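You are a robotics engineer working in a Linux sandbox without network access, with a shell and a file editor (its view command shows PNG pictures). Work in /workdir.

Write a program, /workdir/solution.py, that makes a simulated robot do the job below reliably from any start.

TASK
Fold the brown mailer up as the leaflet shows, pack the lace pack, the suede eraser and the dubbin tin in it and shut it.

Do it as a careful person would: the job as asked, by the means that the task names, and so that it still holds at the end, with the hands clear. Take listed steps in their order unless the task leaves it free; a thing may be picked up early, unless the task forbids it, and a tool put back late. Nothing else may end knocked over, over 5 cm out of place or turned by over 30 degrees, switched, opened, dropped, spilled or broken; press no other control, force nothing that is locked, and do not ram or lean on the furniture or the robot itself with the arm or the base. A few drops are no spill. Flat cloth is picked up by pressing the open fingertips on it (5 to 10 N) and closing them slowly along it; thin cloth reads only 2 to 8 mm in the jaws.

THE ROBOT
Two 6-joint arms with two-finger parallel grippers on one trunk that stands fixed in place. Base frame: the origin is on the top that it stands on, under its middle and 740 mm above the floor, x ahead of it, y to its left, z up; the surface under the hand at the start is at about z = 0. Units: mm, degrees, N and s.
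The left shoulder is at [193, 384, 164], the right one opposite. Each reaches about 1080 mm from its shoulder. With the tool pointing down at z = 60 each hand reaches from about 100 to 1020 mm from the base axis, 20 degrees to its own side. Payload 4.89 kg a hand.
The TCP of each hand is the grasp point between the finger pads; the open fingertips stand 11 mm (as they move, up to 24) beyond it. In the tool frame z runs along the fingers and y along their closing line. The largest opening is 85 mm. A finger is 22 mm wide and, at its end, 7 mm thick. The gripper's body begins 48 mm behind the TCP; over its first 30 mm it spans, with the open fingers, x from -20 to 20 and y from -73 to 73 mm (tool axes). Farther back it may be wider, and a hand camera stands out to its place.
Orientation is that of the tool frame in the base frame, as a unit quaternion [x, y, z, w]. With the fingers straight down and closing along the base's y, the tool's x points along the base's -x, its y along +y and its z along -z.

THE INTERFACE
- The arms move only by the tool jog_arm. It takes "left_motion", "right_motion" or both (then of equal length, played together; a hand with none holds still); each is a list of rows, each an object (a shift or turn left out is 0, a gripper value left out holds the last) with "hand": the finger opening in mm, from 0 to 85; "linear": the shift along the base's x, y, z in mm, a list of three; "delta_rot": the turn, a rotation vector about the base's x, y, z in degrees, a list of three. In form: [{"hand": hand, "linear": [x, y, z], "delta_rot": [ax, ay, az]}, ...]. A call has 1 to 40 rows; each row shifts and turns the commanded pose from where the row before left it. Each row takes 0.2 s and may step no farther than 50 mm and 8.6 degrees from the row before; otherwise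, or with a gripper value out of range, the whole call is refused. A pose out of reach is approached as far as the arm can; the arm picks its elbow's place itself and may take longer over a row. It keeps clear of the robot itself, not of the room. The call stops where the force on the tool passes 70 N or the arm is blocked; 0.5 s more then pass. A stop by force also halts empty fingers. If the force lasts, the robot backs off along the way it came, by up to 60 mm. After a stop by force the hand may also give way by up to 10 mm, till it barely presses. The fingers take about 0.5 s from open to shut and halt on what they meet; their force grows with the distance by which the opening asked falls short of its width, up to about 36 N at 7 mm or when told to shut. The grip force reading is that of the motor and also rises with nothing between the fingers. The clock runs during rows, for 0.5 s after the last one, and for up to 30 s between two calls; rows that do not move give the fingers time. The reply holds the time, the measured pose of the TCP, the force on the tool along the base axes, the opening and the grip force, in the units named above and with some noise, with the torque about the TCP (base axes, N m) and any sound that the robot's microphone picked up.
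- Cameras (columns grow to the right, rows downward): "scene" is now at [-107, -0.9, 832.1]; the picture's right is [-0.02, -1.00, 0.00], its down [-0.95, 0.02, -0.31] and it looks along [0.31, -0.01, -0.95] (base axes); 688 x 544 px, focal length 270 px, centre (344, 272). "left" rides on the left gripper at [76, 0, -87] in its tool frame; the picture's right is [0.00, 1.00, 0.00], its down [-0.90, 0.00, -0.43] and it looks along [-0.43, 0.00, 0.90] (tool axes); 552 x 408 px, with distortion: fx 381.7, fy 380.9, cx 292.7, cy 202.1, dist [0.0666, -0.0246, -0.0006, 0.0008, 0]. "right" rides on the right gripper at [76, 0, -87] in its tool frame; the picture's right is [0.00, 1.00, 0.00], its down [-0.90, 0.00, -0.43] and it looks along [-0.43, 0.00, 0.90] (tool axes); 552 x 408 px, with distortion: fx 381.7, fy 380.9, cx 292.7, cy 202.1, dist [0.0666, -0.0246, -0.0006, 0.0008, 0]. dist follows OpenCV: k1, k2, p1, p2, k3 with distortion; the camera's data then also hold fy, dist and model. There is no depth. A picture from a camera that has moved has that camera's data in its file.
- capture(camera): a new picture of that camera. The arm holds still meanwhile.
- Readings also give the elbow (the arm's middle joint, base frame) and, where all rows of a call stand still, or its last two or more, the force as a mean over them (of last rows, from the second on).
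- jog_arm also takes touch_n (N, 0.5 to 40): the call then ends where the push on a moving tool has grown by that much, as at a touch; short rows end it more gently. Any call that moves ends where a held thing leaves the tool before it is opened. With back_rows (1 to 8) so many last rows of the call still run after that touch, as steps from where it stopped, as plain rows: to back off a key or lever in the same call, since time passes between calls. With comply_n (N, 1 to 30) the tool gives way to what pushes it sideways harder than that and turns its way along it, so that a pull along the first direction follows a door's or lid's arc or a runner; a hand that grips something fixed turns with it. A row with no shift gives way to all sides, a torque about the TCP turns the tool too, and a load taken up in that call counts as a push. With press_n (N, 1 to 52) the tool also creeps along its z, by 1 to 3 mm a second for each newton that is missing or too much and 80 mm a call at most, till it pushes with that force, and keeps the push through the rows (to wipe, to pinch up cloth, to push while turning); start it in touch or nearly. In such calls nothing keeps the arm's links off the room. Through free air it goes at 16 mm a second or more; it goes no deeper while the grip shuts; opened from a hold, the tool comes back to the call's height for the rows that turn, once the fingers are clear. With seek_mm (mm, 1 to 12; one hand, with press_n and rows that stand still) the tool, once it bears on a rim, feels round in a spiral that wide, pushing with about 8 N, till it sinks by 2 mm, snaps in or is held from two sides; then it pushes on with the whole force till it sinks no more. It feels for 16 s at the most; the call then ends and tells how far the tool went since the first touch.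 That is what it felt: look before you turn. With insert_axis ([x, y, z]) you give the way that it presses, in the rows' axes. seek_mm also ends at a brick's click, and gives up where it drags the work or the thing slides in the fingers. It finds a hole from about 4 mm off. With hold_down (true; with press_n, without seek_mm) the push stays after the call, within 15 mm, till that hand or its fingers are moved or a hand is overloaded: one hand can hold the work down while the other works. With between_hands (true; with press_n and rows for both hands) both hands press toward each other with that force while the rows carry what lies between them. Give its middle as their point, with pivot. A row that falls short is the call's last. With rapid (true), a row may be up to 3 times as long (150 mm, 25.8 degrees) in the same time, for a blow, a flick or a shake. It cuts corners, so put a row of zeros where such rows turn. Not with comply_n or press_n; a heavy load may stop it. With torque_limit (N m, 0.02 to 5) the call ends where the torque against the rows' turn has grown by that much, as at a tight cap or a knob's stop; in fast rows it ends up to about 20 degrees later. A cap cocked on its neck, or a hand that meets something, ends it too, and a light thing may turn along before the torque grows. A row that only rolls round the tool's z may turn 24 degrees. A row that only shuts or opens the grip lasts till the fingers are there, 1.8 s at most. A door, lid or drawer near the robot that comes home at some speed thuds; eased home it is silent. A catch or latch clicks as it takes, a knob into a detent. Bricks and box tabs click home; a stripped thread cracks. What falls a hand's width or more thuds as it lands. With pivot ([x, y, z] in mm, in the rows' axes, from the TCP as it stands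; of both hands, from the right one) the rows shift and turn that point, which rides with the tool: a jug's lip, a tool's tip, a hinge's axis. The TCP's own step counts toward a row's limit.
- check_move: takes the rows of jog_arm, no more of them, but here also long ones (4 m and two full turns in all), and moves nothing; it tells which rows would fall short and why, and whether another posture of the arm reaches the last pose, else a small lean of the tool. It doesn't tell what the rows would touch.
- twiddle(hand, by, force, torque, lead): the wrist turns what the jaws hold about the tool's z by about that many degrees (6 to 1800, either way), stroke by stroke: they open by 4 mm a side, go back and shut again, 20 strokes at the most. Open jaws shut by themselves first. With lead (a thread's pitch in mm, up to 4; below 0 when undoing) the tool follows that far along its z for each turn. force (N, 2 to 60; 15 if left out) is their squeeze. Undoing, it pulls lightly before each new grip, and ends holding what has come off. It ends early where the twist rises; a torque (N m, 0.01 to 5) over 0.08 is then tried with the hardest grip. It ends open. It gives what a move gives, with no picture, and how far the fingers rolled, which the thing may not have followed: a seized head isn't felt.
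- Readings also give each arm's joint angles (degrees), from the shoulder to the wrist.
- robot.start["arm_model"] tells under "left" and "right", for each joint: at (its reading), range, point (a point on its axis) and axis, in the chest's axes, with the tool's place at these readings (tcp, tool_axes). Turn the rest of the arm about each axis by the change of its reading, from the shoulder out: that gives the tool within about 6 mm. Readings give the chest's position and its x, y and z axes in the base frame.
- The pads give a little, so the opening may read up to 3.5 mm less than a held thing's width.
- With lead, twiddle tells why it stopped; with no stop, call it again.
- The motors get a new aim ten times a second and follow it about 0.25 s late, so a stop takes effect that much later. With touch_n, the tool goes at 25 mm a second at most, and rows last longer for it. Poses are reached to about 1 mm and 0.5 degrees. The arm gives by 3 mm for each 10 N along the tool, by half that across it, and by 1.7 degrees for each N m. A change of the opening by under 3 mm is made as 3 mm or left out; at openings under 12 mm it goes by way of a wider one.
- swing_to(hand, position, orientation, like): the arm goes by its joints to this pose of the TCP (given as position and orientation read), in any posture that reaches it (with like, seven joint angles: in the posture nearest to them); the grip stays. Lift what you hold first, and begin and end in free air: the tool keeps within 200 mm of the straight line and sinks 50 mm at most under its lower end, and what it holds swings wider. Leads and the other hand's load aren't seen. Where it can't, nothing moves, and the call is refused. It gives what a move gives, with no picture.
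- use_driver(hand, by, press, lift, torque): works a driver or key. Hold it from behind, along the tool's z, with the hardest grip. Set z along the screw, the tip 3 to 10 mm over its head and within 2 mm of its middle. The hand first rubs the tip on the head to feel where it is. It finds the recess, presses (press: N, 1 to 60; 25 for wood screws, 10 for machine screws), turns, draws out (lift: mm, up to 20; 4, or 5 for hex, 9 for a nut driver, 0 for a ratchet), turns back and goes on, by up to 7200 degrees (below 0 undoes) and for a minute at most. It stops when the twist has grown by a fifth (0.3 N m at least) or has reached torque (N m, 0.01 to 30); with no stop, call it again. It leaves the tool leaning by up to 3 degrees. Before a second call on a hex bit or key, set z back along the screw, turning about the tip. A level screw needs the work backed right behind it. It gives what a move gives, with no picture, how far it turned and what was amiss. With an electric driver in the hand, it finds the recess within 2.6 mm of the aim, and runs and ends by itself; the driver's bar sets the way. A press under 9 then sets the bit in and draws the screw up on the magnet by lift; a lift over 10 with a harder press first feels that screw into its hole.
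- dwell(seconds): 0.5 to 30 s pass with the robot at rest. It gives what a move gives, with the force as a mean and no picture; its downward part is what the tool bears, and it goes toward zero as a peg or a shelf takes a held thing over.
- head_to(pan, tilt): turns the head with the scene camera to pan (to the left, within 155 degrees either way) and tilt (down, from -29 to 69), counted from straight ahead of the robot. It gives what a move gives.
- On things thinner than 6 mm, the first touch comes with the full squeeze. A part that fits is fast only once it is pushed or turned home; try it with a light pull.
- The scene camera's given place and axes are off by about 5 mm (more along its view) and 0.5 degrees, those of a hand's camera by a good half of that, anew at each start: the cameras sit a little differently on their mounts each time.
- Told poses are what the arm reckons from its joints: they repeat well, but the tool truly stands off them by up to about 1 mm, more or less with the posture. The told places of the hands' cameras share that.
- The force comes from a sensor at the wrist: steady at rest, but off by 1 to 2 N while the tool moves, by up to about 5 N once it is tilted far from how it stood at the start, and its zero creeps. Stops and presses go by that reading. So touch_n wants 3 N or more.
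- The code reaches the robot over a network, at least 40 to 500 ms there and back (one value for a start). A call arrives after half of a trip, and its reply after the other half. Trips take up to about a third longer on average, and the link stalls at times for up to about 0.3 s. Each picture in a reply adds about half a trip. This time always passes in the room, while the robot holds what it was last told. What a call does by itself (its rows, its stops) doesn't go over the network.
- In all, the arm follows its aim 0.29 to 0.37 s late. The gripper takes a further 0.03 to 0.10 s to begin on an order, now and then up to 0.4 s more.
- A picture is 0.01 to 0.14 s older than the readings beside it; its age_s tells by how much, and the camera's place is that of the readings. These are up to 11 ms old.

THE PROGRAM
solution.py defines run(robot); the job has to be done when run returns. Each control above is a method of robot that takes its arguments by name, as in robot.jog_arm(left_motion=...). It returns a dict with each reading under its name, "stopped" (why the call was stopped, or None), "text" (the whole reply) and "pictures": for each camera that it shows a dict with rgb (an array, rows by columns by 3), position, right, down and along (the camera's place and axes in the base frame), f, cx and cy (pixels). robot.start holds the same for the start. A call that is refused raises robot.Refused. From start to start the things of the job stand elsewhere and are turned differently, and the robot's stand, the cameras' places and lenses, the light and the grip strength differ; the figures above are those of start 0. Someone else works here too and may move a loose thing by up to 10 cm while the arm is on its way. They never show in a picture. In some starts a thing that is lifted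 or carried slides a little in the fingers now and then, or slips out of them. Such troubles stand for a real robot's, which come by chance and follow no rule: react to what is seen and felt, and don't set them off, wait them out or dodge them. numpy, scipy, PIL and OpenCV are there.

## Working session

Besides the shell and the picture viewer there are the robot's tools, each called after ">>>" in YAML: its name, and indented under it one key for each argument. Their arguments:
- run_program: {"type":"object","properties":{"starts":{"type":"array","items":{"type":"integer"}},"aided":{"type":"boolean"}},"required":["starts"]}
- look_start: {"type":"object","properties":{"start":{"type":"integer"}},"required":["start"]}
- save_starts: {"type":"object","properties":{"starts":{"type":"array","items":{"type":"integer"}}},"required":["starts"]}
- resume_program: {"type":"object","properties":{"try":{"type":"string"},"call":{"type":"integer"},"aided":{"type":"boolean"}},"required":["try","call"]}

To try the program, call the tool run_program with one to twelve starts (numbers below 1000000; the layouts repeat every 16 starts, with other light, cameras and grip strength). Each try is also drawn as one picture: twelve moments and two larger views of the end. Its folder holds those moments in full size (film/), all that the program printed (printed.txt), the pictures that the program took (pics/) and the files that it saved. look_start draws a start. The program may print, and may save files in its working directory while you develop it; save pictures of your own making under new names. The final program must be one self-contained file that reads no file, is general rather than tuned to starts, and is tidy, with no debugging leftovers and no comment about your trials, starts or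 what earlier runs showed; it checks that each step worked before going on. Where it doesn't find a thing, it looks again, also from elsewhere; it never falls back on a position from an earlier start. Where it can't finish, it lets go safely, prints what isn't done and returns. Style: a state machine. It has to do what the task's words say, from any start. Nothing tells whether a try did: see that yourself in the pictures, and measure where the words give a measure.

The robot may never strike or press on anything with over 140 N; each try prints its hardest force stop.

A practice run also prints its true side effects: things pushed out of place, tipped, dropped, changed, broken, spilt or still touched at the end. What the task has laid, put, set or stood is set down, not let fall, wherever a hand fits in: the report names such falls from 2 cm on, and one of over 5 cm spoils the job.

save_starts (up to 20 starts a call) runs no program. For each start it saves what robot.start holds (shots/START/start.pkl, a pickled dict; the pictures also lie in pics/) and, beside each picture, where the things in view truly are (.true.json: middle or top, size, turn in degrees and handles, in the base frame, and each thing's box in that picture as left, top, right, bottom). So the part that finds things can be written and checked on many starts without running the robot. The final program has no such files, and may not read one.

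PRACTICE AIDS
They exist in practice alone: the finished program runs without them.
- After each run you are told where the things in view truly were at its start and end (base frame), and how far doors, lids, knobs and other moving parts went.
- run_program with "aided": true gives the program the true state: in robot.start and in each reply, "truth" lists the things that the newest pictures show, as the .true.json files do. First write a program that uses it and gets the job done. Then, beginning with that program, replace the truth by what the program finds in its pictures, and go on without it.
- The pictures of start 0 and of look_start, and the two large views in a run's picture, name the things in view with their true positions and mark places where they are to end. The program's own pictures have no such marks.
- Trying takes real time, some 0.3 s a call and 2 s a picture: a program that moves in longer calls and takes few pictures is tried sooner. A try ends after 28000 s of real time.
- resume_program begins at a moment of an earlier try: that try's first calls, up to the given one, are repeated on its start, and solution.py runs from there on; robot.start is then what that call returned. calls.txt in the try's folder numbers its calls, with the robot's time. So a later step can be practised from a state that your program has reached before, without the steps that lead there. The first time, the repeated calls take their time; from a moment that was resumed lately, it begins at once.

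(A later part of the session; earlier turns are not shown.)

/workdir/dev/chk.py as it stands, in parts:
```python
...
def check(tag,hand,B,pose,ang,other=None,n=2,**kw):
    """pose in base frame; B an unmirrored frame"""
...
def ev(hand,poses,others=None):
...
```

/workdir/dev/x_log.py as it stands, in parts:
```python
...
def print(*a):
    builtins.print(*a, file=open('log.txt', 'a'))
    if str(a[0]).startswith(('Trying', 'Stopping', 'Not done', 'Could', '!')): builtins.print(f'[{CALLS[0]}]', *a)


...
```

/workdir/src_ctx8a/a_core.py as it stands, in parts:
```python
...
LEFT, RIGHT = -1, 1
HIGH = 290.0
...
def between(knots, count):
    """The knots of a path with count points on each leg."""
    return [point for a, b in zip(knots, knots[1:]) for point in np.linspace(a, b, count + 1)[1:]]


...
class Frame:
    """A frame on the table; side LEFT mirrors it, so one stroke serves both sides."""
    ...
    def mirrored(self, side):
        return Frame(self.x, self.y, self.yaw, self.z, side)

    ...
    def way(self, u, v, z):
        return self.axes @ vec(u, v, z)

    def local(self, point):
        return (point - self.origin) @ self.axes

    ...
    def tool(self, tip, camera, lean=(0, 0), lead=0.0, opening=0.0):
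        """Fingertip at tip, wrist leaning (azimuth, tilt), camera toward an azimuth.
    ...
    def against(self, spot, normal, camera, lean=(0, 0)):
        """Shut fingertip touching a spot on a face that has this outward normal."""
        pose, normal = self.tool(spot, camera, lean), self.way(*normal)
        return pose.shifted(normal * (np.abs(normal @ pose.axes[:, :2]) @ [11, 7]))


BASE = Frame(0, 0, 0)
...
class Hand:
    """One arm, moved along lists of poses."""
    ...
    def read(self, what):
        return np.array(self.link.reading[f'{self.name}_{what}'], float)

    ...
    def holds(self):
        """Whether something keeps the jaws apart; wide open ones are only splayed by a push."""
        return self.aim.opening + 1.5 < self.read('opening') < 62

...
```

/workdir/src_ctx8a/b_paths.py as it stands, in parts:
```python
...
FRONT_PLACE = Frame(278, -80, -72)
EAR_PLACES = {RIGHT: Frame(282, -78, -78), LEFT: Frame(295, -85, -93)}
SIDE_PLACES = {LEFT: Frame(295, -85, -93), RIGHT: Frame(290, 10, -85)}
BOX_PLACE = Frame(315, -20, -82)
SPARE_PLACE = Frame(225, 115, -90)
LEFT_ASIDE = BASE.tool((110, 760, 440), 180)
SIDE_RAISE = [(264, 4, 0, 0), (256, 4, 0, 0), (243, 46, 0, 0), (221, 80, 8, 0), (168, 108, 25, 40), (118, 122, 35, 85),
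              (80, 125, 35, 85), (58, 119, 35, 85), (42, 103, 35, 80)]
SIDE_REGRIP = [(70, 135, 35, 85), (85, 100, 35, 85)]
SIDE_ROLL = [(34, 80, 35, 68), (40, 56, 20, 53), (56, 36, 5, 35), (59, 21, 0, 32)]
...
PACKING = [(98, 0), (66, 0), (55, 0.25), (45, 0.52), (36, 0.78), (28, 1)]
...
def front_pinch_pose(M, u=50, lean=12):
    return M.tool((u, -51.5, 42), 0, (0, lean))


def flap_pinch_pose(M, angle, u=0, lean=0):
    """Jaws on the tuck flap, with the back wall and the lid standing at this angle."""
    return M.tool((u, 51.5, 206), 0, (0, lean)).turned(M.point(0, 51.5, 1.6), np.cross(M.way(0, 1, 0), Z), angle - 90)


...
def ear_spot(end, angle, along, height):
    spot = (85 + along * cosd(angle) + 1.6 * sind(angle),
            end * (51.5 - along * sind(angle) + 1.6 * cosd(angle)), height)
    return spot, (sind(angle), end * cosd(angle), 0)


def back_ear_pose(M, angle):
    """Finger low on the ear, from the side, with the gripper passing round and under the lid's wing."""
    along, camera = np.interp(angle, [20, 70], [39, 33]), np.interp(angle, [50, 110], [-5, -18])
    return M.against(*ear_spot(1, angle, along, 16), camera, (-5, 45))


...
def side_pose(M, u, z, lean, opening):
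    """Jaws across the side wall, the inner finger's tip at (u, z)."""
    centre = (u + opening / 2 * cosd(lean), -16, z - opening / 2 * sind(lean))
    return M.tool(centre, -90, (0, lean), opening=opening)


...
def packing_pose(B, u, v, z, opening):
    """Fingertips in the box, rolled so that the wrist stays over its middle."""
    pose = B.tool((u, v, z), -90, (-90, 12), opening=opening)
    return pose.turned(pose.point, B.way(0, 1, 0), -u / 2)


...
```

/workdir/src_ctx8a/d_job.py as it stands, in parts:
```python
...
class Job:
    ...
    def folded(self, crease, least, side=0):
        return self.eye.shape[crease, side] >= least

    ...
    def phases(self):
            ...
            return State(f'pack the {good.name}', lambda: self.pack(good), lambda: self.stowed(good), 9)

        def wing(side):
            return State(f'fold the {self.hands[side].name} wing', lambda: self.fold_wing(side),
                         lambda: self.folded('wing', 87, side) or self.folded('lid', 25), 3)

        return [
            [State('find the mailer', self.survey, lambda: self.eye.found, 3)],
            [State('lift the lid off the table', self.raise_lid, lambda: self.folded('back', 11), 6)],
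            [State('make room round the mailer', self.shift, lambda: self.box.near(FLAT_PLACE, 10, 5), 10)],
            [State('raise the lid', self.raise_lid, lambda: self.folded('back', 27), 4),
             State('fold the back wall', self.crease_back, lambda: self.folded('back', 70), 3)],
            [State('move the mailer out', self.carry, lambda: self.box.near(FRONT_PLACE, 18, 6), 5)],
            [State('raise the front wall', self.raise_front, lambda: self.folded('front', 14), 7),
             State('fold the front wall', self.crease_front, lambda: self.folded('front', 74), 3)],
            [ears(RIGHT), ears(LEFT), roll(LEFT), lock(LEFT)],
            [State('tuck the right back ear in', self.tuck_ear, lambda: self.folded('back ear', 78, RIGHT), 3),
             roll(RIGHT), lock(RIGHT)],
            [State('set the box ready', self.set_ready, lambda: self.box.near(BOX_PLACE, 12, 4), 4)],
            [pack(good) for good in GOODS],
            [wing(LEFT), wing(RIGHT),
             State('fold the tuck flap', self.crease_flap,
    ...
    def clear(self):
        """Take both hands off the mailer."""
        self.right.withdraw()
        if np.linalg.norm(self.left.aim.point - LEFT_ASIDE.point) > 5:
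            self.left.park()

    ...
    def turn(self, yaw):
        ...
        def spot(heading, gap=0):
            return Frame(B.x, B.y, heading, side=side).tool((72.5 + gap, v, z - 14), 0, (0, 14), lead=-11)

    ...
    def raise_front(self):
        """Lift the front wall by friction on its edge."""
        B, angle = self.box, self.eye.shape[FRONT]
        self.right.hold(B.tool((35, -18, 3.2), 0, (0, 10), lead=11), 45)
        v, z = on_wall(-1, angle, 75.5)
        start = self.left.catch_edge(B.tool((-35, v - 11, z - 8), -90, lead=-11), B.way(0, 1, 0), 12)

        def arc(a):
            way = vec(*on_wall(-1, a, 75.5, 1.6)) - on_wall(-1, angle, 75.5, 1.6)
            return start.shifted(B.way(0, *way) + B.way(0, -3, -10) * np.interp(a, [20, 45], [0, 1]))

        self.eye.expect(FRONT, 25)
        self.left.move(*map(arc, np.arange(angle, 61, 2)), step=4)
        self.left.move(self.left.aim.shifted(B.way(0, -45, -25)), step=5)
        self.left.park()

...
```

```bash
cd /workdir && ls runs/057_start148; for s in 148 149 150 152; do echo == $s; grep -n -A30 "set the box ready" runs/057_start$s/log.txt | cut -c1-220 | head -34; tail -8 runs/057_start$s/printed.txt | cut -c1-250; done
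```

```text
calls.txt
film
film.png
log.txt
looks.pkl
pics
printed.txt
solution.py
== 148
22:[274] 651s set the box ready: (314,-21,-82) e[-0.6  0.2  0.3] ag0.95
23-    [282] lace pack [193.9 256.2] -> [193.9 255. ] -91 ag1.00 [-0.9 -0.9]
24-  [289] heard: thud
25-Trying to pack the lace pack: SABOTAGE, dropped.
26-[294] 688s pack the lace pack: (315,-21,-82) e[-0.1 -0.4  0.3] ag0.96
27-    in box lace[2.2 1.7]4/[-0.1  2.1 11. ]
28-    [302] suede eraser [138.3 246.9] -> [138.6 246.4] -86 ag0.88 [-8.7 -1. ]
29-    [310] overhang [0.8 2.7] ag0.82 (array([0. , 8.2, 3. ]), 0)
30-[320] 732s pack the suede eraser: (315,-21,-82) e[ 0.2 -1.1  0.3] ag0.95
31-    in box lace[-2.3  1.7]3/[-4.8  2.5 11. ] sued[53.9  0.2]-1/[52.6  8.3 11. ]
32-    [328] dubbin tin [ 70.2 253.3] -> [ 70.2 253.8] -90 ag1.00 [-1.2 -0.2]
33-    [335] overhang [ 0.9 -1.7] ag1.00 (array([0.4, 1.7, 3. ]), 0)
34-[344] 772s pack the dubbin tin: (315,-21,-82) e[ 0.2 -1.   0.3] ag0.95
35-    in box sued[54.   0.1]0/[52.7  8.3 11. ] dubb[3.2 4.1]82/[ 0.7  4.8 28. ]
36-Trying to pack the lace pack: the lace pack has been moved.
37-[358] 797s pack the lace pack: (315,-21,-82) e[ 0.2 -0.9  0.3] ag0.95
38-    in box sued[53.9  0.3]1/[52.9  8.3 11. ] dubb[2.7 4.4]82/[ 0.8  4.8 28. ]
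39-Trying to pack the lace pack: the lace pack has been moved.
40-[373] 821s pack the lace pack: (315,-21,-82) e[ 0.3 -0.9  0.3] ag0.94
41-    in box sued[54.3  0.2]0/[52.8  8.2 11. ] dubb[3.1 4.4]82/[ 0.8  4.7 28. ]
42-Trying to pack the lace pack: the lace pack has been moved.
43-[387] 845s pack the lace pack: (315,-21,-82) e[ 0.2 -0.9  0.3] ag0.96
44-    in box sued[54.2  0.4]-0/[52.9  8.2 11. ] dubb[2.5 4.1]82/[ 0.8  4.7 28. ]
45-Trying to pack the lace pack: the lace pack has been moved.
46-[401] 870s pack the lace pack: (315,-21,-82) e[ 0.1 -1.   0.3] ag0.96
47-    in box sued[54.1  0.2]1/[52.8  8.3 11. ] dubb[2.5 4.2]82/[ 0.7  4.8 28. ]
48-Trying to pack the lace pack: the lace pack has been moved.
49-[416] 895s pack the lace pack: (315,-21,-82) e[ 0.  -1.   0.3] ag0.95
50-    in box sued[54.3  0.4]1/[52.8  8.4 11. ] dubb[3.1 4.7]82/[ 0.7  4.9 28. ]
51-Trying to pack the lace pack: the lace pack has been moved.
52-[430] 919s pack the lace pack: (315,-21,-82) e[-0.1 -0.8  0.4] ag0.94
[383] Trying to pack the lace pack: the lace pack has been moved.
[397] Trying to pack the lace pack: the lace pack has been moved.
[411] Trying to pack the lace pack: the lace pack has been moved.
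[426] Trying to pack the lace pack: the lace pack has been moved.
[440] Trying to pack the lace pack: the lace pack has been moved.
[454] Trying to pack the lace pack: the lace pack has been moved.
[458] Stopping: 9 tries to pack the lace pack were not enough.
[458] Not done: pack the lace pack, fold the left wing, fold the right wing, fold the tuck flap, tuck the lid in, press the lid home.
== 149
21:[275] 685s set the box ready: (314,-19,-82) e[0.4 0.7 0.5] ag0.92
22-    [284] lace pack [187.6 252.6] -> [187.3 251.3] -83 ag1.00 [0.4 0.7]
23-    [291] overhang [-0.6 -1.4] ag0.98 (array([0.1, 0.1, 2. ]), 0)
24-[301] 736s pack the lace pack: (315,-19,-82) e[0.5 0.6 0.4] ag0.92
25-    in box lace[-51.5   3.9]4/[-52.3   4.2  11. ]
26-    [309] suede eraser [133.6 236.2] -> [133.9 234.9] -78 ag0.88 [-8.1  0.8]
27-  [316] heard: thud
28-Trying to pack the suede eraser: SABOTAGE, dropped.
29-[322] 774s pack the suede eraser: (315,-20,-81) e[0.6 0.4 0.6] ag0.92
30-    in box lace[-55.3   3.7]-1/[-52.5   4.3  11. ] sued[-0.6  1.2]1/[-0.1  9.5 11. ]
31-    [330] dubbin tin [ 64.  232.8] -> [ 63.7 233.2] -90 ag1.00 [0.2 0.3]
32-    [337] overhang [-1.4 -2.9] ag1.00 (array([-0.2,  0.5,  2. ]), 0)
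33-[347] 817s pack the dubbin tin: (315,-20,-82) e[0.5 0.5 0.4] ag0.91
34-    in box lace[-52.9   1.2]4/[-52.5   4.2  11. ] dubb[2.8 7.7]82/[ 1.3  5.3 28. ]
35-Trying to pack the suede eraser: the suede eraser is not in sight.
36-[356] 830s pack the suede eraser: (315,-19,-82) e[1.  1.1 0.4] ag0.88
37-    in box lace[-55.2   4.2]-1/[-51.9   3.6  11. ]
38-Trying to pack the suede eraser: the suede eraser is not in sight.
39-[365] 844s pack the suede eraser: (315,-19,-82) e[1.  0.6 0.4] ag0.93
40-    in box
41-Trying to pack the lace pack: the lace pack has been moved.
42-[377] 862s pack the lace pack: (315,-19,-82) e[0.6 0.6 0.4] ag0.93
43-    in box dubb[2.2 7.5]82/[ 1.4  5.2 28. ]
44-Trying to pack the lace pack: the lace pack has been moved.
45-[392] 888s pack the lace pack: (315,-19,-82) e[0.7 0.8 0.4] ag0.91
46-    in box lace[-55.    3.5]-1/[-52.2   4.   11. ]
47-Trying to pack the suede eraser: the suede eraser is not in sight.
48-[401] 902s pack the suede eraser: (315,-19,-82) e[0.7 0.6 0.5] ag0.91
49-    in box lace[-55.5   3.5]0/[-52.4   4.1  11. ]
50-Trying to pack the suede eraser: the suede eraser is not in sight.
51-[410] 915s pack the suede eraser: (315,-20,-82) e[0.8 0.3 0.4] ag0.90
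[408] Trying to pack the suede eraser: the suede eraser is not in sight.
[417] Trying to pack the suede eraser: the suede eraser is not in sight.
[427] Trying to pack the lace pack: the lace pack has been moved.
[438] Trying to pack the suede eraser: the suede eraser is not in sight.
[447] Trying to pack the suede eraser: the suede eraser is not in sight.
[457] Trying to pack the suede eraser: the suede eraser is not in sight.
[459] Stopping: 9 tries to pack the suede eraser were not enough.
[459] Not done: pack the suede eraser, fold the left wing, fold the right wing, fold the tuck flap, tuck the lid in, press the lid home.
== 150
30:[335] 827s set the box ready: (317,-21,-82) e[ 1.9  1.2 -0.4] ag0.98
31-    [343] lace pack [174.  255.2] -> [173.2 253.7] -86 ag1.00 [-0.3 -0.2]
32-  [350] heard: thud
33-Trying to pack the lace pack: SABOTAGE, dropped.
34-[355] 864s pack the lace pack: (317,-21,-82) e[ 1.7  0.6 -0.3] ag0.92
35-    in box
36-    [363] lace pack [262.4  94.2] -> [262.2  93.7] -174 ag0.79 [-1.8  0.9]
37-Trying to pack the lace pack: the right arm cannot reach [262.  94.  34.].
38-[373] 893s pack the lace pack: (302,-7,-86) e[1.3 0.4 0.3] ag0.95
39-    in box
40-    [381] lace pack [261.9  98.3] -> [261.9  97.9] -176 ag0.87 [-2.1  0. ]
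41-    [389] lace pack [261.9  97.9] -> [261.9 103.8] -177 ag0.89 [-1.   0.8]
42-Trying to pack the lace pack: there is no room for the fingers beside the lace pack.
43-[393] 920s pack the lace pack: (293,-1,-87) e[1.3 0.1 0.4] ag0.95
44-    in box
45-    [401] lace pack [261.6 103.7] -> [262.  103.5] -177 ag0.89 [-1.   0.6]
46-    [409] lace pack [262.  103.5] -> [261.3 110.7] -178 ag0.88 [-1.7  0.7]
47-Trying to pack the lace pack: there is no room for the fingers beside the lace pack.
48-[413] 947s pack the lace pack: (290,5,-88) e[ 1.4 -0.2 -0.4] ag0.90 LIW=90/95
49-    in box
50-[423] 972s pack the lace pack: (317,-19,-82) e[ 1.7  0.8 -0.2] ag0.96
51-    in box
52-    [433] lace pack [262.  110.3] -> [261.7 110.5] -179 ag0.85 [-1.3  0.5]
53-Trying to pack the lace pack: the right arm cannot reach [262. 110.  34.].
54-[441] 999s pack the lace pack: (313,-3,-80) e[1.8 0.5 0.4] ag0.95
55-    in box
56-    [449] lace pack [262.  110.6] -> [261.8 110.2] -179 ag0.86 [-1.2  0.3]
57-    [457] lace pack [261.8 110.2] -> [261.7 116.5] -178 ag0.89 [-1.3  0.6]
58-Trying to pack the lace pack: there is no room for the fingers beside the lace pack.
59-[461] 1026s pack the lace pack: (292,11,-87) e[ 1.3  0.4 -0.5] ag0.92
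60-    in box
[389] Trying to pack the lace pack: there is no room for the fingers beside the lace pack.
[409] Trying to pack the lace pack: there is no room for the fingers beside the lace pack.
[436] Trying to pack the lace pack: the right arm cannot reach [262. 110.  34.].
[457] Trying to pack the lace pack: there is no room for the fingers beside the lace pack.
[488] ! [488] stop: stopped in row 1 (right hand): the force on the tool passed its limit 
[488] Trying to pack the lace pack: the right arm stopped in row 1 (right hand): the force on the tool passed its limit at 71 N (the readings are from after the stop); the commanded pose is now the measured one.
[493] Stopping: 9 tries to pack the lace pack were not enough.
[493] Not done: pack the lace pack, pack the suede eraser, pack the dubbin tin, fold the left wing, fold the right wing, fold the tuck flap, tuck the lid in, press the lid home.
== 152
22:[277] 756s set the box ready: (316,-21,-82) e[-0.3 -0.5 -0.1] ag0.97
23-    [287] lace pack [148.7 281.3] -> [148.3 280.9] -91 ag1.00 [-1.1 -0.3]
24-    [294] overhang [ 0.  -1.1] ag0.97 (array([-0.1,  0.8,  3. ]), 0)
25-[303] 812s pack the lace pack: (316,-20,-82) e[-0.1 -0.5 -0.1] ag0.98
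26-    in box lace[-51.7   2.1]0/[-52.4   4.3  11. ]
27-    [311] suede eraser [ 93.2 272. ] -> [ 93.5 271.2] -86 ag0.88 [-8.9 -0.8]
28-Trying to pack the suede eraser: SABOTAGE, dropped.
29-[323] 852s pack the suede eraser: (315,-20,-82) e[ 0.3  0.  -0.5] ag0.92
30-    in box lace[-52.5   4.2]-1/[-51.9   3.6  11. ]
31-    [333] suede eraser [257.5  98. ] -> [257.4  97.7] -174 ag0.89 [-10.8  -1.1]
32-! [335] stop: stopped in row 1 (right hand): the force on the tool passed its limit 
33-Trying to pack the suede eraser: the right arm stopped in row 1 (right hand): the force on the tool passed its limit at 76 N (the readings are from after the stop); the commanded pose is now the measured one.
34-[340] 878s pack the suede eraser: (298,5,-90) e[-0.4 -0.5 -0.1] ag0.94
35-    in box lace[-60.2   3.8]2/[-59.5   3.3  11. ]
36-[351] 906s pack the lace pack: (315,-20,-82) e[ 0.3 -0.2 -0.2] ag0.97
37-    in box lace[-59.4   2.8]3/[-59.3   3.8  11. ]
38-[366] 941s pack the lace pack: (319,-19,-86) e[ 0.6 -0.3 -0.2] ag0.97
39-    in box lace[-51.3   1.5]5/[-53.2   2.9  11. ]
40-    [377] suede eraser [258.  110.2] -> [257.2 110.5] -180 ag0.88 [-10.8  -0.6]
41-    [389] suede eraser [257.2 110.5] -> [257.2 110.5] -180 ag0.89 [-10.8  -0.6]
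42-Trying to pack the suede eraser: there is no room for the fingers beside the suede eraser.
43-[398] 994s pack the suede eraser: (337,-19,-80) e[-0.6 -0.4 -0.7] ag0.93
44-    in box lace[-64.    3.9]1/[-62.8   3.9  11. ]
45-[413] 1033s pack the lace pack: (342,-17,-84) e[ 4.5  2.1 -5. ] ag0.94
46-    in box lace[-54.1   3. ]-0/[-60.9  -6.1  11. ]
47-    [421] suede eraser [258.4 102.2] -> [257.7 102.6] -179 ag0.89 [-10.3  -0.2]
48-    [428] overhang [0.7 3.1] ag0.82 (array([ 0.4, 10.5,  2. ]), 180)
49-[437] 1089s pack the suede eraser: (342,-17,-84) e[ 0.3 -0.7 -0. ] ag0.94
50-    in box lace[-52.8   2.8]3/[-53.5   4.3  11. ] sued[52.6  0.9]1/[51.7 10.3 11. ]
51-    [446] dubbin tin [ 24.8 277.7] -> [ 24.3 277.7] -90 ag0.96 [-1.3 -0.3]
52-    [453] overhang [ 1.1 -2.2] ag1.00 (array([0.6, 0.6, 2. ]), 0)
[0] ! layout 8 {'suede eraser': 0.43}
[319] Trying to pack the suede eraser: SABOTAGE, dropped.
[335] ! [335] stop: stopped in row 1 (right hand): the force on the tool passed its limit 
[335] Trying to pack the suede eraser: the right arm stopped in row 1 (right hand): the force on the tool passed its limit at 76 N (the readings are from after the stop); the commanded pose is now the measured one.
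[393] Trying to pack the suede eraser: there is no room for the fingers beside the suede eraser.
[531] !   lid z 74.7
[535] !   repeats {'make room round the mailer': 3, 'pack the lace pack': 4, 'pack the suede eraser': 4}
```

```bash
cd /workdir && grep -h -B1 -A0 "heard" runs/057_*/log.txt | grep heard | sed 's/\[[0-9]*\]//' | sort | uniq -c; for s in 144 145 146 147 153 155 157; do echo $s $(grep -c click runs/057_start$s/log.txt); done; grep -n "o[0-9.]* box" runs/058_start146/log.txt | tail -42 | cut -c1-210
```

```text
     22    heard: click
      5    heard: thud
144 3
145 3
146 2
147 2
153 3
155 3
157 2
93:      [257] l[-152.6   85.3   40.8] F[ 0.4 -1.7  0.6] o0.0 box[1.  0.1 2. ]0.0 t0 BW=78.0 LLW=-0.0 LBE=-14.8
94:      [258] l[-117.6   86.    16. ] F[ 0.5 -1.4  0. ] o0.0 box[1.  0.1 2. ]0.0 t0 BW=77.8 LLW=-0.0 LBE=-13.0
95:      [259] l[-123.5   44.9   16.4] F[0.1 0.3 0.1] o0.0 box[ 0.1 -1.   2. ]1.0 t1 BW=91.9 LLW=-0.0 LBE=23.3 LFE=-19.2
96:      [260] l[-100.9   21.3   15.9] F[-1.  -0.6  0.3] o0.0 box[ 1.1 -0.9  2. ]0.0 t1 BW=91.1 LLW=-0.0 LBE=76.4 LFE=-19.2
97:      [261] l[-70.   19.5  16.2] F[-0.9 -2.2  1.2] o0.0 box[1.  0.1 2. ]0.0 t0 BW=87.8 LLW=-0.0 LBE=129.0 LFE=-19.2
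98:      [262] l[-87.4  17.4  16. ] F[-0.1 -1.4  0.3] o0.0 box[1.  0.1 2. ]0.0 t0 BW=81.9 LLW=-0.0 LBE=99.4 LFE=-19.2
99:      [263] l[-106.8   25.3   16.4] F[ 0.6 -1.5  0.6] o0.0 box[1.  0.1 2. ]0.0 t0 BW=81.3 LLW=-0.0 LBE=68.0 LFE=-19.2
100:      [264] l[-119.7   37.4   16. ] F[ 0.9 -2.   0.7] o0.0 box[1.  0.1 2. ]0.0 t0 BW=80.9 LLW=-0.0 LBE=66.1 LFE=-19.2
101:      [265] l[-169.6   27.5   56.1] F[ 0.4 -1.3  0. ] o0.0 box[1.  0.1 2. ]0.0 t0 BW=80.5 LLW=-0.0 LBE=66.1 LFE=-19.2
102:      [266] l[-157.6    8.8  290.8] F[ 0.3 -1.3 -0.1] o0.0 box[1.  0.1 2. ]0.0 t0 BW=80.0 L=0.5 LBE=66.1 LFE=-19.2
103:      [267] l[-96.7 -83.1 209.8] F[ 0.4 -0.7  0.2] o0.0 box[1.  0.1 2. ]0.0 t0 BW=79.3 L=0.5 LBE=66.1 LFE=-19.2
104:      [268] l[-96.3 -82.8  48.5] F[ 0.4 -0.7  0.2] o0.0 box[1.  0.1 2. ]0.0 t0 BW=79.0 LBE=66.1 LFE=-19.2
105:      [269] l[-117.8  -49.5   47.7] F[ 0.9 -3.2  0.2] o0.0 box[1.9 1.1 2. ]-1.0 t0 BW=78.4 LBE=66.1 LFE=25.6
106:      [270] l[-95.8 -21.2  47.5] F[-2.  -1.8 -0.4] o0.0 box[1.9 1.1 2. ]-1.0 t0 BW=78.0 LLW=-0.0 LBE=66.1 LFE=90.6
107:      [271] l[-72.4 -21.5  47.6] F[-0.9 -0.   0.5] o0.0 box[1.  0.1 2. ]0.0 t0 BW=77.8 L=0.5 LLW=-0.0 LBE=66.1 LFE=139.4
108:      [272] l[-57.9 -34.4  47.4] F[-1.1  1.3  0.4] o0.0 box[ 1.1 -0.9  2. ]0.0 t0 BW=77.5 L=0.5 LLW=-0.0 LBE=66.1 LFE=172.0
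109:      [273] l[-83.3 -18.8  48.2] F[ 0.2 -0.6 -0.3] o0.0 box[1.  0.1 2. ]0.0 t0 BW=77.2 L=0.5 LLW=-0.0 LBE=66.0 LFE=115.9
110:      [274] l[-106.3  -26.3   47.8] F[ 0.4 -0.8 -0.4] o0.0 box[1.  0.1 2. ]0.0 t0 BW=77.0 LLW=-0.0 LBE=66.0 LFE=90.5
111:      [275] l[-106.2  -26.3   67.9] F[ 0.5 -0.5 -0.3] o0.0 box[1.  0.1 2. ]0.0 t0 BW=76.9 LLW=-0.0 LBE=66.0 LFE=90.5
112:      [276] l[-107.   -26.7  289.7] F[ 0.6 -1.  -0.1] o0.0 box[1.  0.1 2. ]0.0 t0 BW=76.8 L=0.5 LBE=66.0 LFE=90.5
113:      [277] l[-326.8   37.4  290. ] F[ 0.6 -0.6  0.2] o0.0 box[1.  0.1 2. ]0.0 t0 BW=76.6 L=0.5 LBE=66.0 LFE=90.5
114:      [278] l[-326.9   37.5  289.8] F[ 0.9 -0.7  0. ] o0.0 box[1.  0.1 2. ]0.0 t0 BW=76.5 L=0.5 LBE=66.0 LFE=90.5
117:      [293] r[ 36.8 118.5 208. ] F[ 1.   0.9 -0.5] o85.3 box[0.5 0.  2. ]0.3 t0 BW=71.8 L=0.5 LLW=-0.0
118:      [294] r[ 34.8 114.5 195.7] F[ 1.4  0.6 -0.5] o2.8 box[0.5 0.  2. ]0.3 t0 BW=71.8 L=0.2 LLW=-0.0
119:      [295] r[ 34.3  51.2 206.1] F[ 0.7  0.5 -0.2] o2.8 box[-0.2 -5.   2. ]-0.7 t0 BW=86.8 L=2.6 LLW=-0.0
120:      [296] l[-264.7  -16.4    4.5] F[ 0.5 -0.8  0.2] o0.0 box[-0.2 -5.   2. ]-0.7 t0 L=2.6 LLW=-0.0 LOW=13.8 LWT=0.6 LIW=0.3
121:      [297] l[-72.1 -15.6  73.7] F[-1.  -1.6  1.4] o81.6 box[  1.2 -12.    2. ]0.3 t0 BW=84.3 L=3.5 LLW=-0.0 LOW=90.3 LWT=43.8 LIW=13.4
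122:      [298] l[-74.  -15.5  31.4] F[ 0.5 -1.   2. ] o30.8 box[  0.2 -12.    2. ]0.3 t0 BW=84.6 L=2.6 LLW=-0.0 LOW=90.2 LWT=95.0 LIW=63.6
123:      [299] l[-74.8 -15.3  20.8] F[-3.  -2.6  3.8] o25.2 box[  2.2 -11.9   2. ]0.3 t1 BW=84.8 L=2.6 LLW=-0.0 LOW=90.1 LWT=89.6 LIW=74.8
124:      [300] l[-85.5 -12.9  97.5] F[-3.2 -2.8 -5.4] o13.2 box[ -4.  -43.3  40. ]-0.7 t29 BW=91.0 L=19.1 LLW=-0.0 LOW=90.3 LWT=80.3 LIW=87.4
125:      [301] l[-84.5 -10.9  78.4] F[-0.5 -0.5 -0.4] o11.6 box[ -0.8 -28.1  19. ]-0.7 t16 BW=91.0 L=9.4 LLW=-0.0 LOW=90.3 LWT=72.2 LIW=100.3
126:      [302] l[-83.1 -11.8  70.1] F[-1.7 -3.7 11.5] o10.8 box[  0.8 -22.   11. ]0.3 t10 BW=90.0 L=5.1 LLW=0.0 LOW=90.3 LWT=69.7 LIW=105.2
127:      [303] l[-83.8 -10.9  64.9] F[ 1.  -0.   1.9] o32.3 box[ -0.9 -10.1   2. ]-0.7 t0 BW=84.0 L=5.1 LLW=0.0 LOW=85.1 LWT=57.6 LIW=72.0
128:      [304] l[-84.5 -11.3  84.9] F[ 0.7 -0.7 -0.1] o32.3 box[  0.1 -10.    2. ]-0.7 t0 BW=83.6 L=5.8 LLW=0.0 LOW=56.4 LWT=52.5 LIW=59.4
129:      [305] l[-84.4 -11.4 284.7] F[ 0.5 -0.9  0.3] o32.3 box[  0.1 -10.    2. ]-0.7 t0 BW=83.5 L=5.8 LLW=0.0 LIW=59.0
130:      [306] l[-329.3   36.5  284.2] F[ 1.  -1.  -0.2] o0.0 box[  0.1 -10.    2. ]-0.7 t0 BW=83.5 L=5.8 LLW=0.0 LIW=59.0
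131:      [307] l[-327.8   35.9  290.5] F[ 0.6 -0.6  0.1] o0.0 box[  0.1 -10.    2. ]-0.7 t0 BW=83.5 L=5.8 LLW=0.0 LIW=59.0
134:      [314] r[ 37.   71.9 218.1] F[ 1.  -0.   0.4] o84.8 box[ 1.2 -0.3  2. ]-0.0 t0 BW=83.5 L=5.8 LLW=0.0 LIW=59.0
135:      [315] r[ 35.3  70.7 205.3] F[1.4 0.6 0.5] o2.8 box[ 0.3 -1.4  2. ]-0.0 t0 BW=80.8 L=5.9 LLW=0.0 LIW=58.9
136:      [316] r[ 34.7  51.7 205.9] F[ 1.   0.4 -0.1] o2.8 box[-0.3 -7.4  2. ]-0.0 t0 BW=83.2 L=7.6 LLW=0.0 LIW=58.8
137:      [317] l[-97.5 -16.2 100.3] F[ 0.8 -1.2  0.6] o85.3 box[-0.3 -7.4  2. ]-0.0 t0 BW=83.2 L=7.5 LLW=0.0 LOW=41.4 LWT=51.5 LIW=58.7
139:      [318] l[-63.5 -13.3  64.5] F[-0.9  0.   2.1] o70.8 box[-0.5 -4.4  2. ]-0.0 t0 BW=91.3 L=-4.6 LLW=-1.1 LOW=82.8 LWT=15.2 LIW=97.4
```

```bash
cd /workdir && cp -r src src_ctx9a && python3 - <<'EOF'
import re
def sub(path, old, new):
    s = open(path).read()
    assert s.count(old) == 1, (path, old, s.count(old))
    open(path, 'w').write(s.replace(old, new))
A,B,C,D = ['src/%s.py' % n for n in ('a_core','b_paths','c_sight','d_job')]
# 1
sub(D, "tool((72.5 + gap, v, z - 14), 0, (0, 14), lead=-11)", "tool((72.5 + gap, v, z - 14), 0, lead=-11)")
sub(D, "lambda: self.folded('back', 11), 6)", "lambda: self.folded('back', 18), 10)")
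sub(D, "lambda: self.folded('back', 27), 4)", "lambda: self.folded('back', 27), 6)")
# 2
sub(D, "B.way(0, 1, 0), 12)", "B.way(0, 1, 0), 17)")
sub(D, "lambda: self.folded('front', 14), 7)", "lambda: self.folded('front', 14), 10)")
# 3
sub(B, """    along, camera = np.interp(angle, [20, 70], [39, 33]), np.interp(angle, [50, 110], [-5, -18])
    return M.against(*ear_spot(1, angle, along, 16), camera, (-5, 45))
""", """    return M.against(*ear_spot(1, angle, np.interp(angle, [20, 70], [39, 33]), 16), -10, (-9, 46.5))
""")
sub(B, "RIGHT: Frame(282, -78, -78)", "RIGHT: Frame(282, -77, -76)")
# 4
sub(B, "SIDE_REGRIP = [(70, 135, 35, 85), (85, 100, 35, 85)]", "SIDE_REGRIP = [(140, 135, 45, 85), (140, 92, 45, 85), (70, 98, 45, 85)]")
sub(A, "return self.aim.opening + 1.5 < self.read('opening') < 62", "return self.aim.opening < min(self.read('opening') - 1.5, 60)")
sub(B, "SPARE_PLACE =", "AWAY_PLACE = Frame(315, -100, -82)\nSPARE_PLACE =")
EOF
cat > tmp/k1.py <<'EOF'
exec(open('dev/chk.py').read())
for side in (LEFT, RIGHT):
    B = SIDE_PLACES[side]; M = B.mirrored(side); h = 'left' if side == LEFT else 'right'; q = h[0].upper()
    other = flap_pinch_pose(B, 90, u=35, lean=8) if side == LEFT else front_pinch_pose(B.mirrored(LEFT))
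    ang = {'B': 86, 'F': 86, 'LBE': 66, 'RBE': 88, 'LFE': 90, 'RFE': 90, q + 'O': 42, q + 'T': 52, q + 'I': 56}
    for k in [SIDE_REGRIP[0]] + between(SIDE_REGRIP + SIDE_ROLL[:1], 3):
        check(str(np.round(k)), h, B, side_pose(M, *k), ang, other, n=3)
    print([ev(h, [side_pose(M, *k)]) for k in SIDE_RAISE])
print('away')
for P in (BOX_PLACE, AWAY_PLACE, Frame(315, -110, -82), Frame(330, -100, -82)):
    print('front L', ev('left', [front_pinch_pose(P.mirrored(LEFT))], Hand.__dict__ and BASE.tool((350, -340, HIGH), -110)))
    for g in ((-48, 32), (49, 29), (1, 54)):
        print('  pack', g, ev('right', [packing_pose(P, s * g[0], 2, z, g[1]) for z, s in PACKING]))
EOF
python3 tmp/k1.py
```

```text
[140 135  45  85] l el153 q6 45 q7 3 self(66.0, 'w2-ua') post181.0 leaf145 low201 [(56.7, 'LT', 'fin'), (57.2, 'LI', 'fin'), (59.5, 'LO', 'fin')] (181.0, 'fin-fin')
[140. 121.  45.  85.] l el155 q6 45 q7 3 self(58.0, 'w2-ua') post181.0 leaf139 low187 [(49.8, 'LI', 'fin'), (54.5, 'LT', 'fin'), (55.3, 'LO', 'fin')] (186.0, 'link-fin')
[140. 106.  45.  85.] l el156 q6 45 q7 3 self(51.0, 'w2-ua') post181.0 leaf132 low173 [(37.4, 'LI', 'fin'), (47.6, 'LT', 'fin'), (52.8, 'LO', 'fin')] (190.0, 'link-fin')
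[140.  92.  45.  85.] l el157 q6 45 q7 3 self(44.0, 'w2-ua') post181.0 leaf126 low158 [(25.0, 'LI', 'fin'), (33.3, 'LT', 'fin'), (38.5, 'LO', 'fin')] (194.0, 'link-fin')
[117.  94.  45.  85.] l el155 q6 45 q7 10 self(54.0, 'w2-ua') post178.0 leaf126 low160 [(15.1, 'LI', 'fin'), (33.5, 'LFE', 'fin'), (35.7, 'LO', 'fin')] (173.0, 'link-fin')
[93. 96. 45. 85.] l el153 q6 46 q7 17 self(67.0, 'w2-ua') post163.0 leaf125 low162 [(5.2, 'LI', 'fin'), (16.5, 'LO', 'fin'), (17.0, 'LT', 'fin')] (152.0, 'link-fin')
[70. 98. 45. 85.] l el151 q6 47 q7 23 self(74.0, 'w3-fa') post150.0 leaf123 low164 [(-1.4, 'LO', 'fin'), (-0.2, 'LT', 'fin'), (4.7, 'LI', 'fin')] (132.0, 'link-fin')
[58. 92. 42. 79.] l el148 q6 52 q7 27 self(75.0, 'w3-fa') post143.0 leaf125 low171 [(-1.4, 'LO', 'fin'), (-1.1, 'LT', 'fin'), (-1.0, 'LI', 'fin')] (123.0, 'link-fin')
[46. 86. 38. 74.] l el145 q6 56 q7 30 self(76.0, 'w3-fa') post137.0 leaf129 low177 [(-1.5, 'LI', 'fin'), (-0.7, 'LT', 'link'), (4.1, 'LO', 'link')] (113.0, 'link-fin')
[34. 80. 35. 68.] l el142 q6 60 q7 33 self(77.0, 'w3-fa') post131.0 leaf133 low183 [(-1.6, 'LI', 'link'), (3.1, 'LFE', 'fin'), (6.5, 'LT', 'link')] (99.0, 'link-fin')
['el147 s84 lf120 p188', 'el146 s84 lf121 p189', 'el142 s85 lf134 p192', 'el141 s84 lf151 p189', 'el145 s79 lf155 p183', 'el149 s76 lf142 p182', 'el145 s77 lf142 p162', 'el144 s77 lf143 p149', 'el143 s77 lf138 p139']
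[140 135  45  85] r el153 q6 48 q7 -25 self(38.0, 'cam-ua0') post154.0 leaf145 low201 [(56.7, 'RT', 'fin'), (57.2, 'RI', 'fin'), (59.5, 'RO', 'fin')] (155.0, 'fin-lamp')
[140. 121.  45.  85.] r el154 q6 48 q7 -25 self(37.0, 'cam-ua0') post157.0 leaf137 low187 [(49.8, 'RI', 'fin'), (54.5, 'RT', 'fin'), (55.3, 'RO', 'fin')] (158.0, 'fin-lamp')
[140. 106.  45.  85.] r el156 q6 48 q7 -25 self(38.0, 'cam-ua0') post163.0 leaf131 low173 [(37.4, 'RI', 'fin'), (47.6, 'RT', 'fin'), (52.8, 'RO', 'fin')] (161.0, 'fin-lamp')
[140.  92.  45.  85.] r el157 q6 48 q7 -25 self(40.0, 'cam-ua0') post173.0 leaf124 low158 [(25.0, 'RI', 'fin'), (33.3, 'RT', 'fin'), (38.5, 'RO', 'fin')] (165.0, 'fin-lamp')
[117.  94.  45.  85.] r el157 q6 46 q7 -17 self(43.0, 'w2-ua') post184.0 leaf130 low160 [(15.1, 'RI', 'fin'), (33.5, 'RFE', 'fin'), (35.7, 'RO', 'fin')] (143.0, 'fin-lamp')
[93. 96. 45. 85.] r el157 q6 45 q7 -9 self(44.0, 'w2-ua') post183.0 leaf133 low162 [(5.2, 'RI', 'fin'), (16.5, 'RO', 'fin'), (17.0, 'RT', 'fin')] (122.0, 'fin-lamp')
[70. 98. 45. 85.] r el156 q6 45 q7 -1 self(48.0, 'w2-ua') post181.0 leaf135 low164 [(-1.4, 'RO', 'fin'), (-0.2, 'RT', 'fin'), (4.7, 'RI', 'fin')] (100.0, 'link-lamp')
[58. 92. 42. 79.] r el155 q6 48 q7 5 self(58.0, 'w2-ua') post181.0 leaf138 low171 [(-1.4, 'RO', 'fin'), (-1.1, 'RT', 'fin'), (-1.0, 'RI', 'fin')] (88.0, 'link-lamp')
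[46. 86. 38. 74.] r el153 q6 52 q7 11 self(71.0, 'w2-ua') post176.0 leaf140 low177 [(-1.5, 'RI', 'fin'), (-0.7, 'RT', 'link'), (4.1, 'RO', 'link')] (76.0, 'link-lamp')
[34. 80. 35. 68.] r el150 q6 56 q7 16 self(76.0, 'w3-fa') post164.0 leaf143 low183 [(-1.6, 'RI', 'link'), (3.1, 'RFE', 'fin'), (6.5, 'RT', 'link')] (65.0, 'link-lamp')
['el154 s64 lf111 p181', 'el153 s68 lf113 p181', 'el148 s85 lf131 p181', 'el146 s84 lf152 p181', 'el148 s77 lf158 p183', 'el152 s75 lf150 p183', 'el150 s76 lf154 p181', 'el150 s76 lf153 p182', 'el150 s76 lf149 p175']
away
front L el138 s83 lf156 p128 o241
  pack (-48, 32) el139 s81 lf107 p130
  pack (49, 29) el129 s75 lf104 p134
  pack (1, 54) el131 s84 lf106 p133
front L el127 s83 lf165 p132 o171
  pack (-48, 32) el149 s80 lf113 p157
  pack (49, 29) el139 s75 lf104 p165
  pack (1, 54) el142 s84 lf106 p162
front L el126 s84 lf166 p135 o162
  pack (-48, 32) el150 s80 lf113 p163
  pack (49, 29) el140 s74 lf104 p170
  pack (1, 54) el143 s84 lf106 p168
front L el126 s83 lf153 p147 o178
  pack (-48, 32) el148 s80 lf98 p170
  pack (49, 29) el138 s74 lf90 p177
  pack (1, 54) el140 s84 lf92 p175
```

```bash
cd /workdir && cat > tmp/k1.py <<'EOF'
exec(open('dev/chk.py').read())
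for R in (SIDE_REGRIP, [(130, 135, 40, 85), (130, 88, 40, 85), (70, 92, 40, 85)], [(125, 135, 35, 85), (125, 84, 35, 85), (70, 86, 35, 85)]):
  for side in (LEFT, RIGHT):
    for dx in (0, -20):
        P = SIDE_PLACES[side]; B = Frame(P.x + dx, P.y, P.yaw); M = B.mirrored(side); h = 'left' if side == LEFT else 'right'
        print(R[1], h, dx, ev(h, [side_pose(M, *k) for k in between(R + SIDE_ROLL[:1], 3)]))
R = [(130, 135, 40, 85), (130, 88, 40, 85), (70, 92, 40, 85)]
B = SIDE_PLACES[LEFT]; M = B.mirrored(LEFT)
for o, t, i in ((37, 52, 56), (48, 55, 52), (30, 30, 30), (60, 58, 70)):
    ang = {'B': 86, 'F': 86, 'LBE': 66, 'RBE': 88, 'LFE': 90, 'RFE': 90, 'LO': o, 'LT': t, 'LI': i}
    print(o, t, i)
    for k in [R[0]] + between(R, 3):
        p = side_pose(M, *k); print('  ', np.round(k), geo.clear(B.local(p.tcp), B.axes.T @ p.axes, 85, ang)[:2])
EOF
python3 tmp/k1.py
```

```text
(140, 92, 45, 85) left 0 el157 s44 lf123 p131
(140, 92, 45, 85) left -20 el159 s29 lf142 p112
(140, 92, 45, 85) right 0 el157 s37 lf124 p157
(140, 92, 45, 85) right -20 el160 s14 lf142 p148
(130, 88, 40, 85) left 0 el154 s59 lf125 p131
(130, 88, 40, 85) left -20 el157 s44 lf143 p112
(130, 88, 40, 85) right 0 el157 s48 lf129 p164
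(130, 88, 40, 85) right -20 el159 s33 lf147 p149
(125, 84, 35, 85) left 0 el152 s74 lf126 p131
(125, 84, 35, 85) left -20 el154 s60 lf144 p112
(125, 84, 35, 85) right 0 el156 s54 lf131 p164
(125, 84, 35, 85) right -20 el158 s41 lf149 p149
37 52 56
   [130 135  40  85] [(51.9, 'LI', 'fin'), (52.0, 'LT', 'fin')]
   [130. 119.  40.  85.] [(41.3, 'LI', 'fin'), (46.0, 'LT', 'fin')]
   [130. 104.  40.  85.] [(28.4, 'LI', 'fin'), (44.8, 'LT', 'fin')]
   [130.  88.  40.  85.] [(15.6, 'LI', 'fin'), (37.9, 'LBE', 'fin')]
   [110.  89.  40.  85.] [(5.2, 'LI', 'fin'), (24.9, 'LFE', 'fin')]
   [90. 91. 40. 85.] [(-1.5, 'LI', 'fin'), (10.6, 'LO', 'fin')]
   [70. 92. 40. 85.] [(-1.5, 'LO', 'fin'), (-0.6, 'LT', 'fin')]
48 55 52
   [130 135  40  85] [(58.3, 'LT', 'fin'), (58.9, 'LI', 'fin')]
   [130. 119.  40.  85.] [(45.1, 'LI', 'fin'), (55.1, 'LT', 'fin')]
   [130. 104.  40.  85.] [(30.9, 'LI', 'fin'), (39.9, 'LT', 'fin')]
   [130.  88.  40.  85.] [(16.7, 'LI', 'fin'), (24.6, 'LT', 'fin')]
   [110.  89.  40.  85.] [(9.4, 'LI', 'fin'), (24.9, 'LFE', 'fin')]
   [90. 91. 40. 85.] [(2.2, 'LI', 'fin'), (14.7, 'LFE', 'fin')]
   [70. 92. 40. 85.] [(-1.5, 'LI', 'fin'), (8.9, 'LO', 'fin')]
30 30 30
   [130 135  40  85] [(29.7, 'LI', 'fin'), (51.3, 'LT', 'fin')]
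   [130. 119.  40.  85.] [(19.6, 'LI', 'fin'), (41.9, 'LT', 'fin')]
   [130. 104.  40.  85.] [(9.6, 'LI', 'fin'), (36.9, 'LT', 'fin')]
   [130.  88.  40.  85.] [(1.0, 'LI', 'link'), (37.9, 'LBE', 'fin')]
   [110.  89.  40.  85.] [(4.6, 'LI', 'palm'), (19.3, 'LT', 'fin')]
   [90. 91. 40. 85.] [(-1.1, 'LI', 'palm'), (1.9, 'LT', 'fin')]
   [70. 92. 40. 85.] [(-1.5, 'LI', 'fin'), (-1.4, 'LO', 'fin')]
60 58 70
   [130 135  40  85] [(60.2, 'LW', 'link'), (60.7, 'LI', 'fin')]
   [130. 119.  40.  85.] [(45.2, 'LI', 'fin'), (45.8, 'LT', 'fin')]
   [130. 104.  40.  85.] [(29.8, 'LI', 'fin'), (30.3, 'LT', 'fin')]
   [130.  88.  40.  85.] [(15.1, 'LI', 'fin'), (15.2, 'LT', 'fin')]
   [110.  89.  40.  85.] [(16.2, 'LI', 'fin'), (20.5, 'LT', 'fin')]
   [90. 91. 40. 85.] [(14.7, 'LFE', 'fin'), (20.3, 'LI', 'fin')]
   [70. 92. 40. 85.] [(20.5, 'LFE', 'fin'), (21.1, 'LW', 'lamp')]
```

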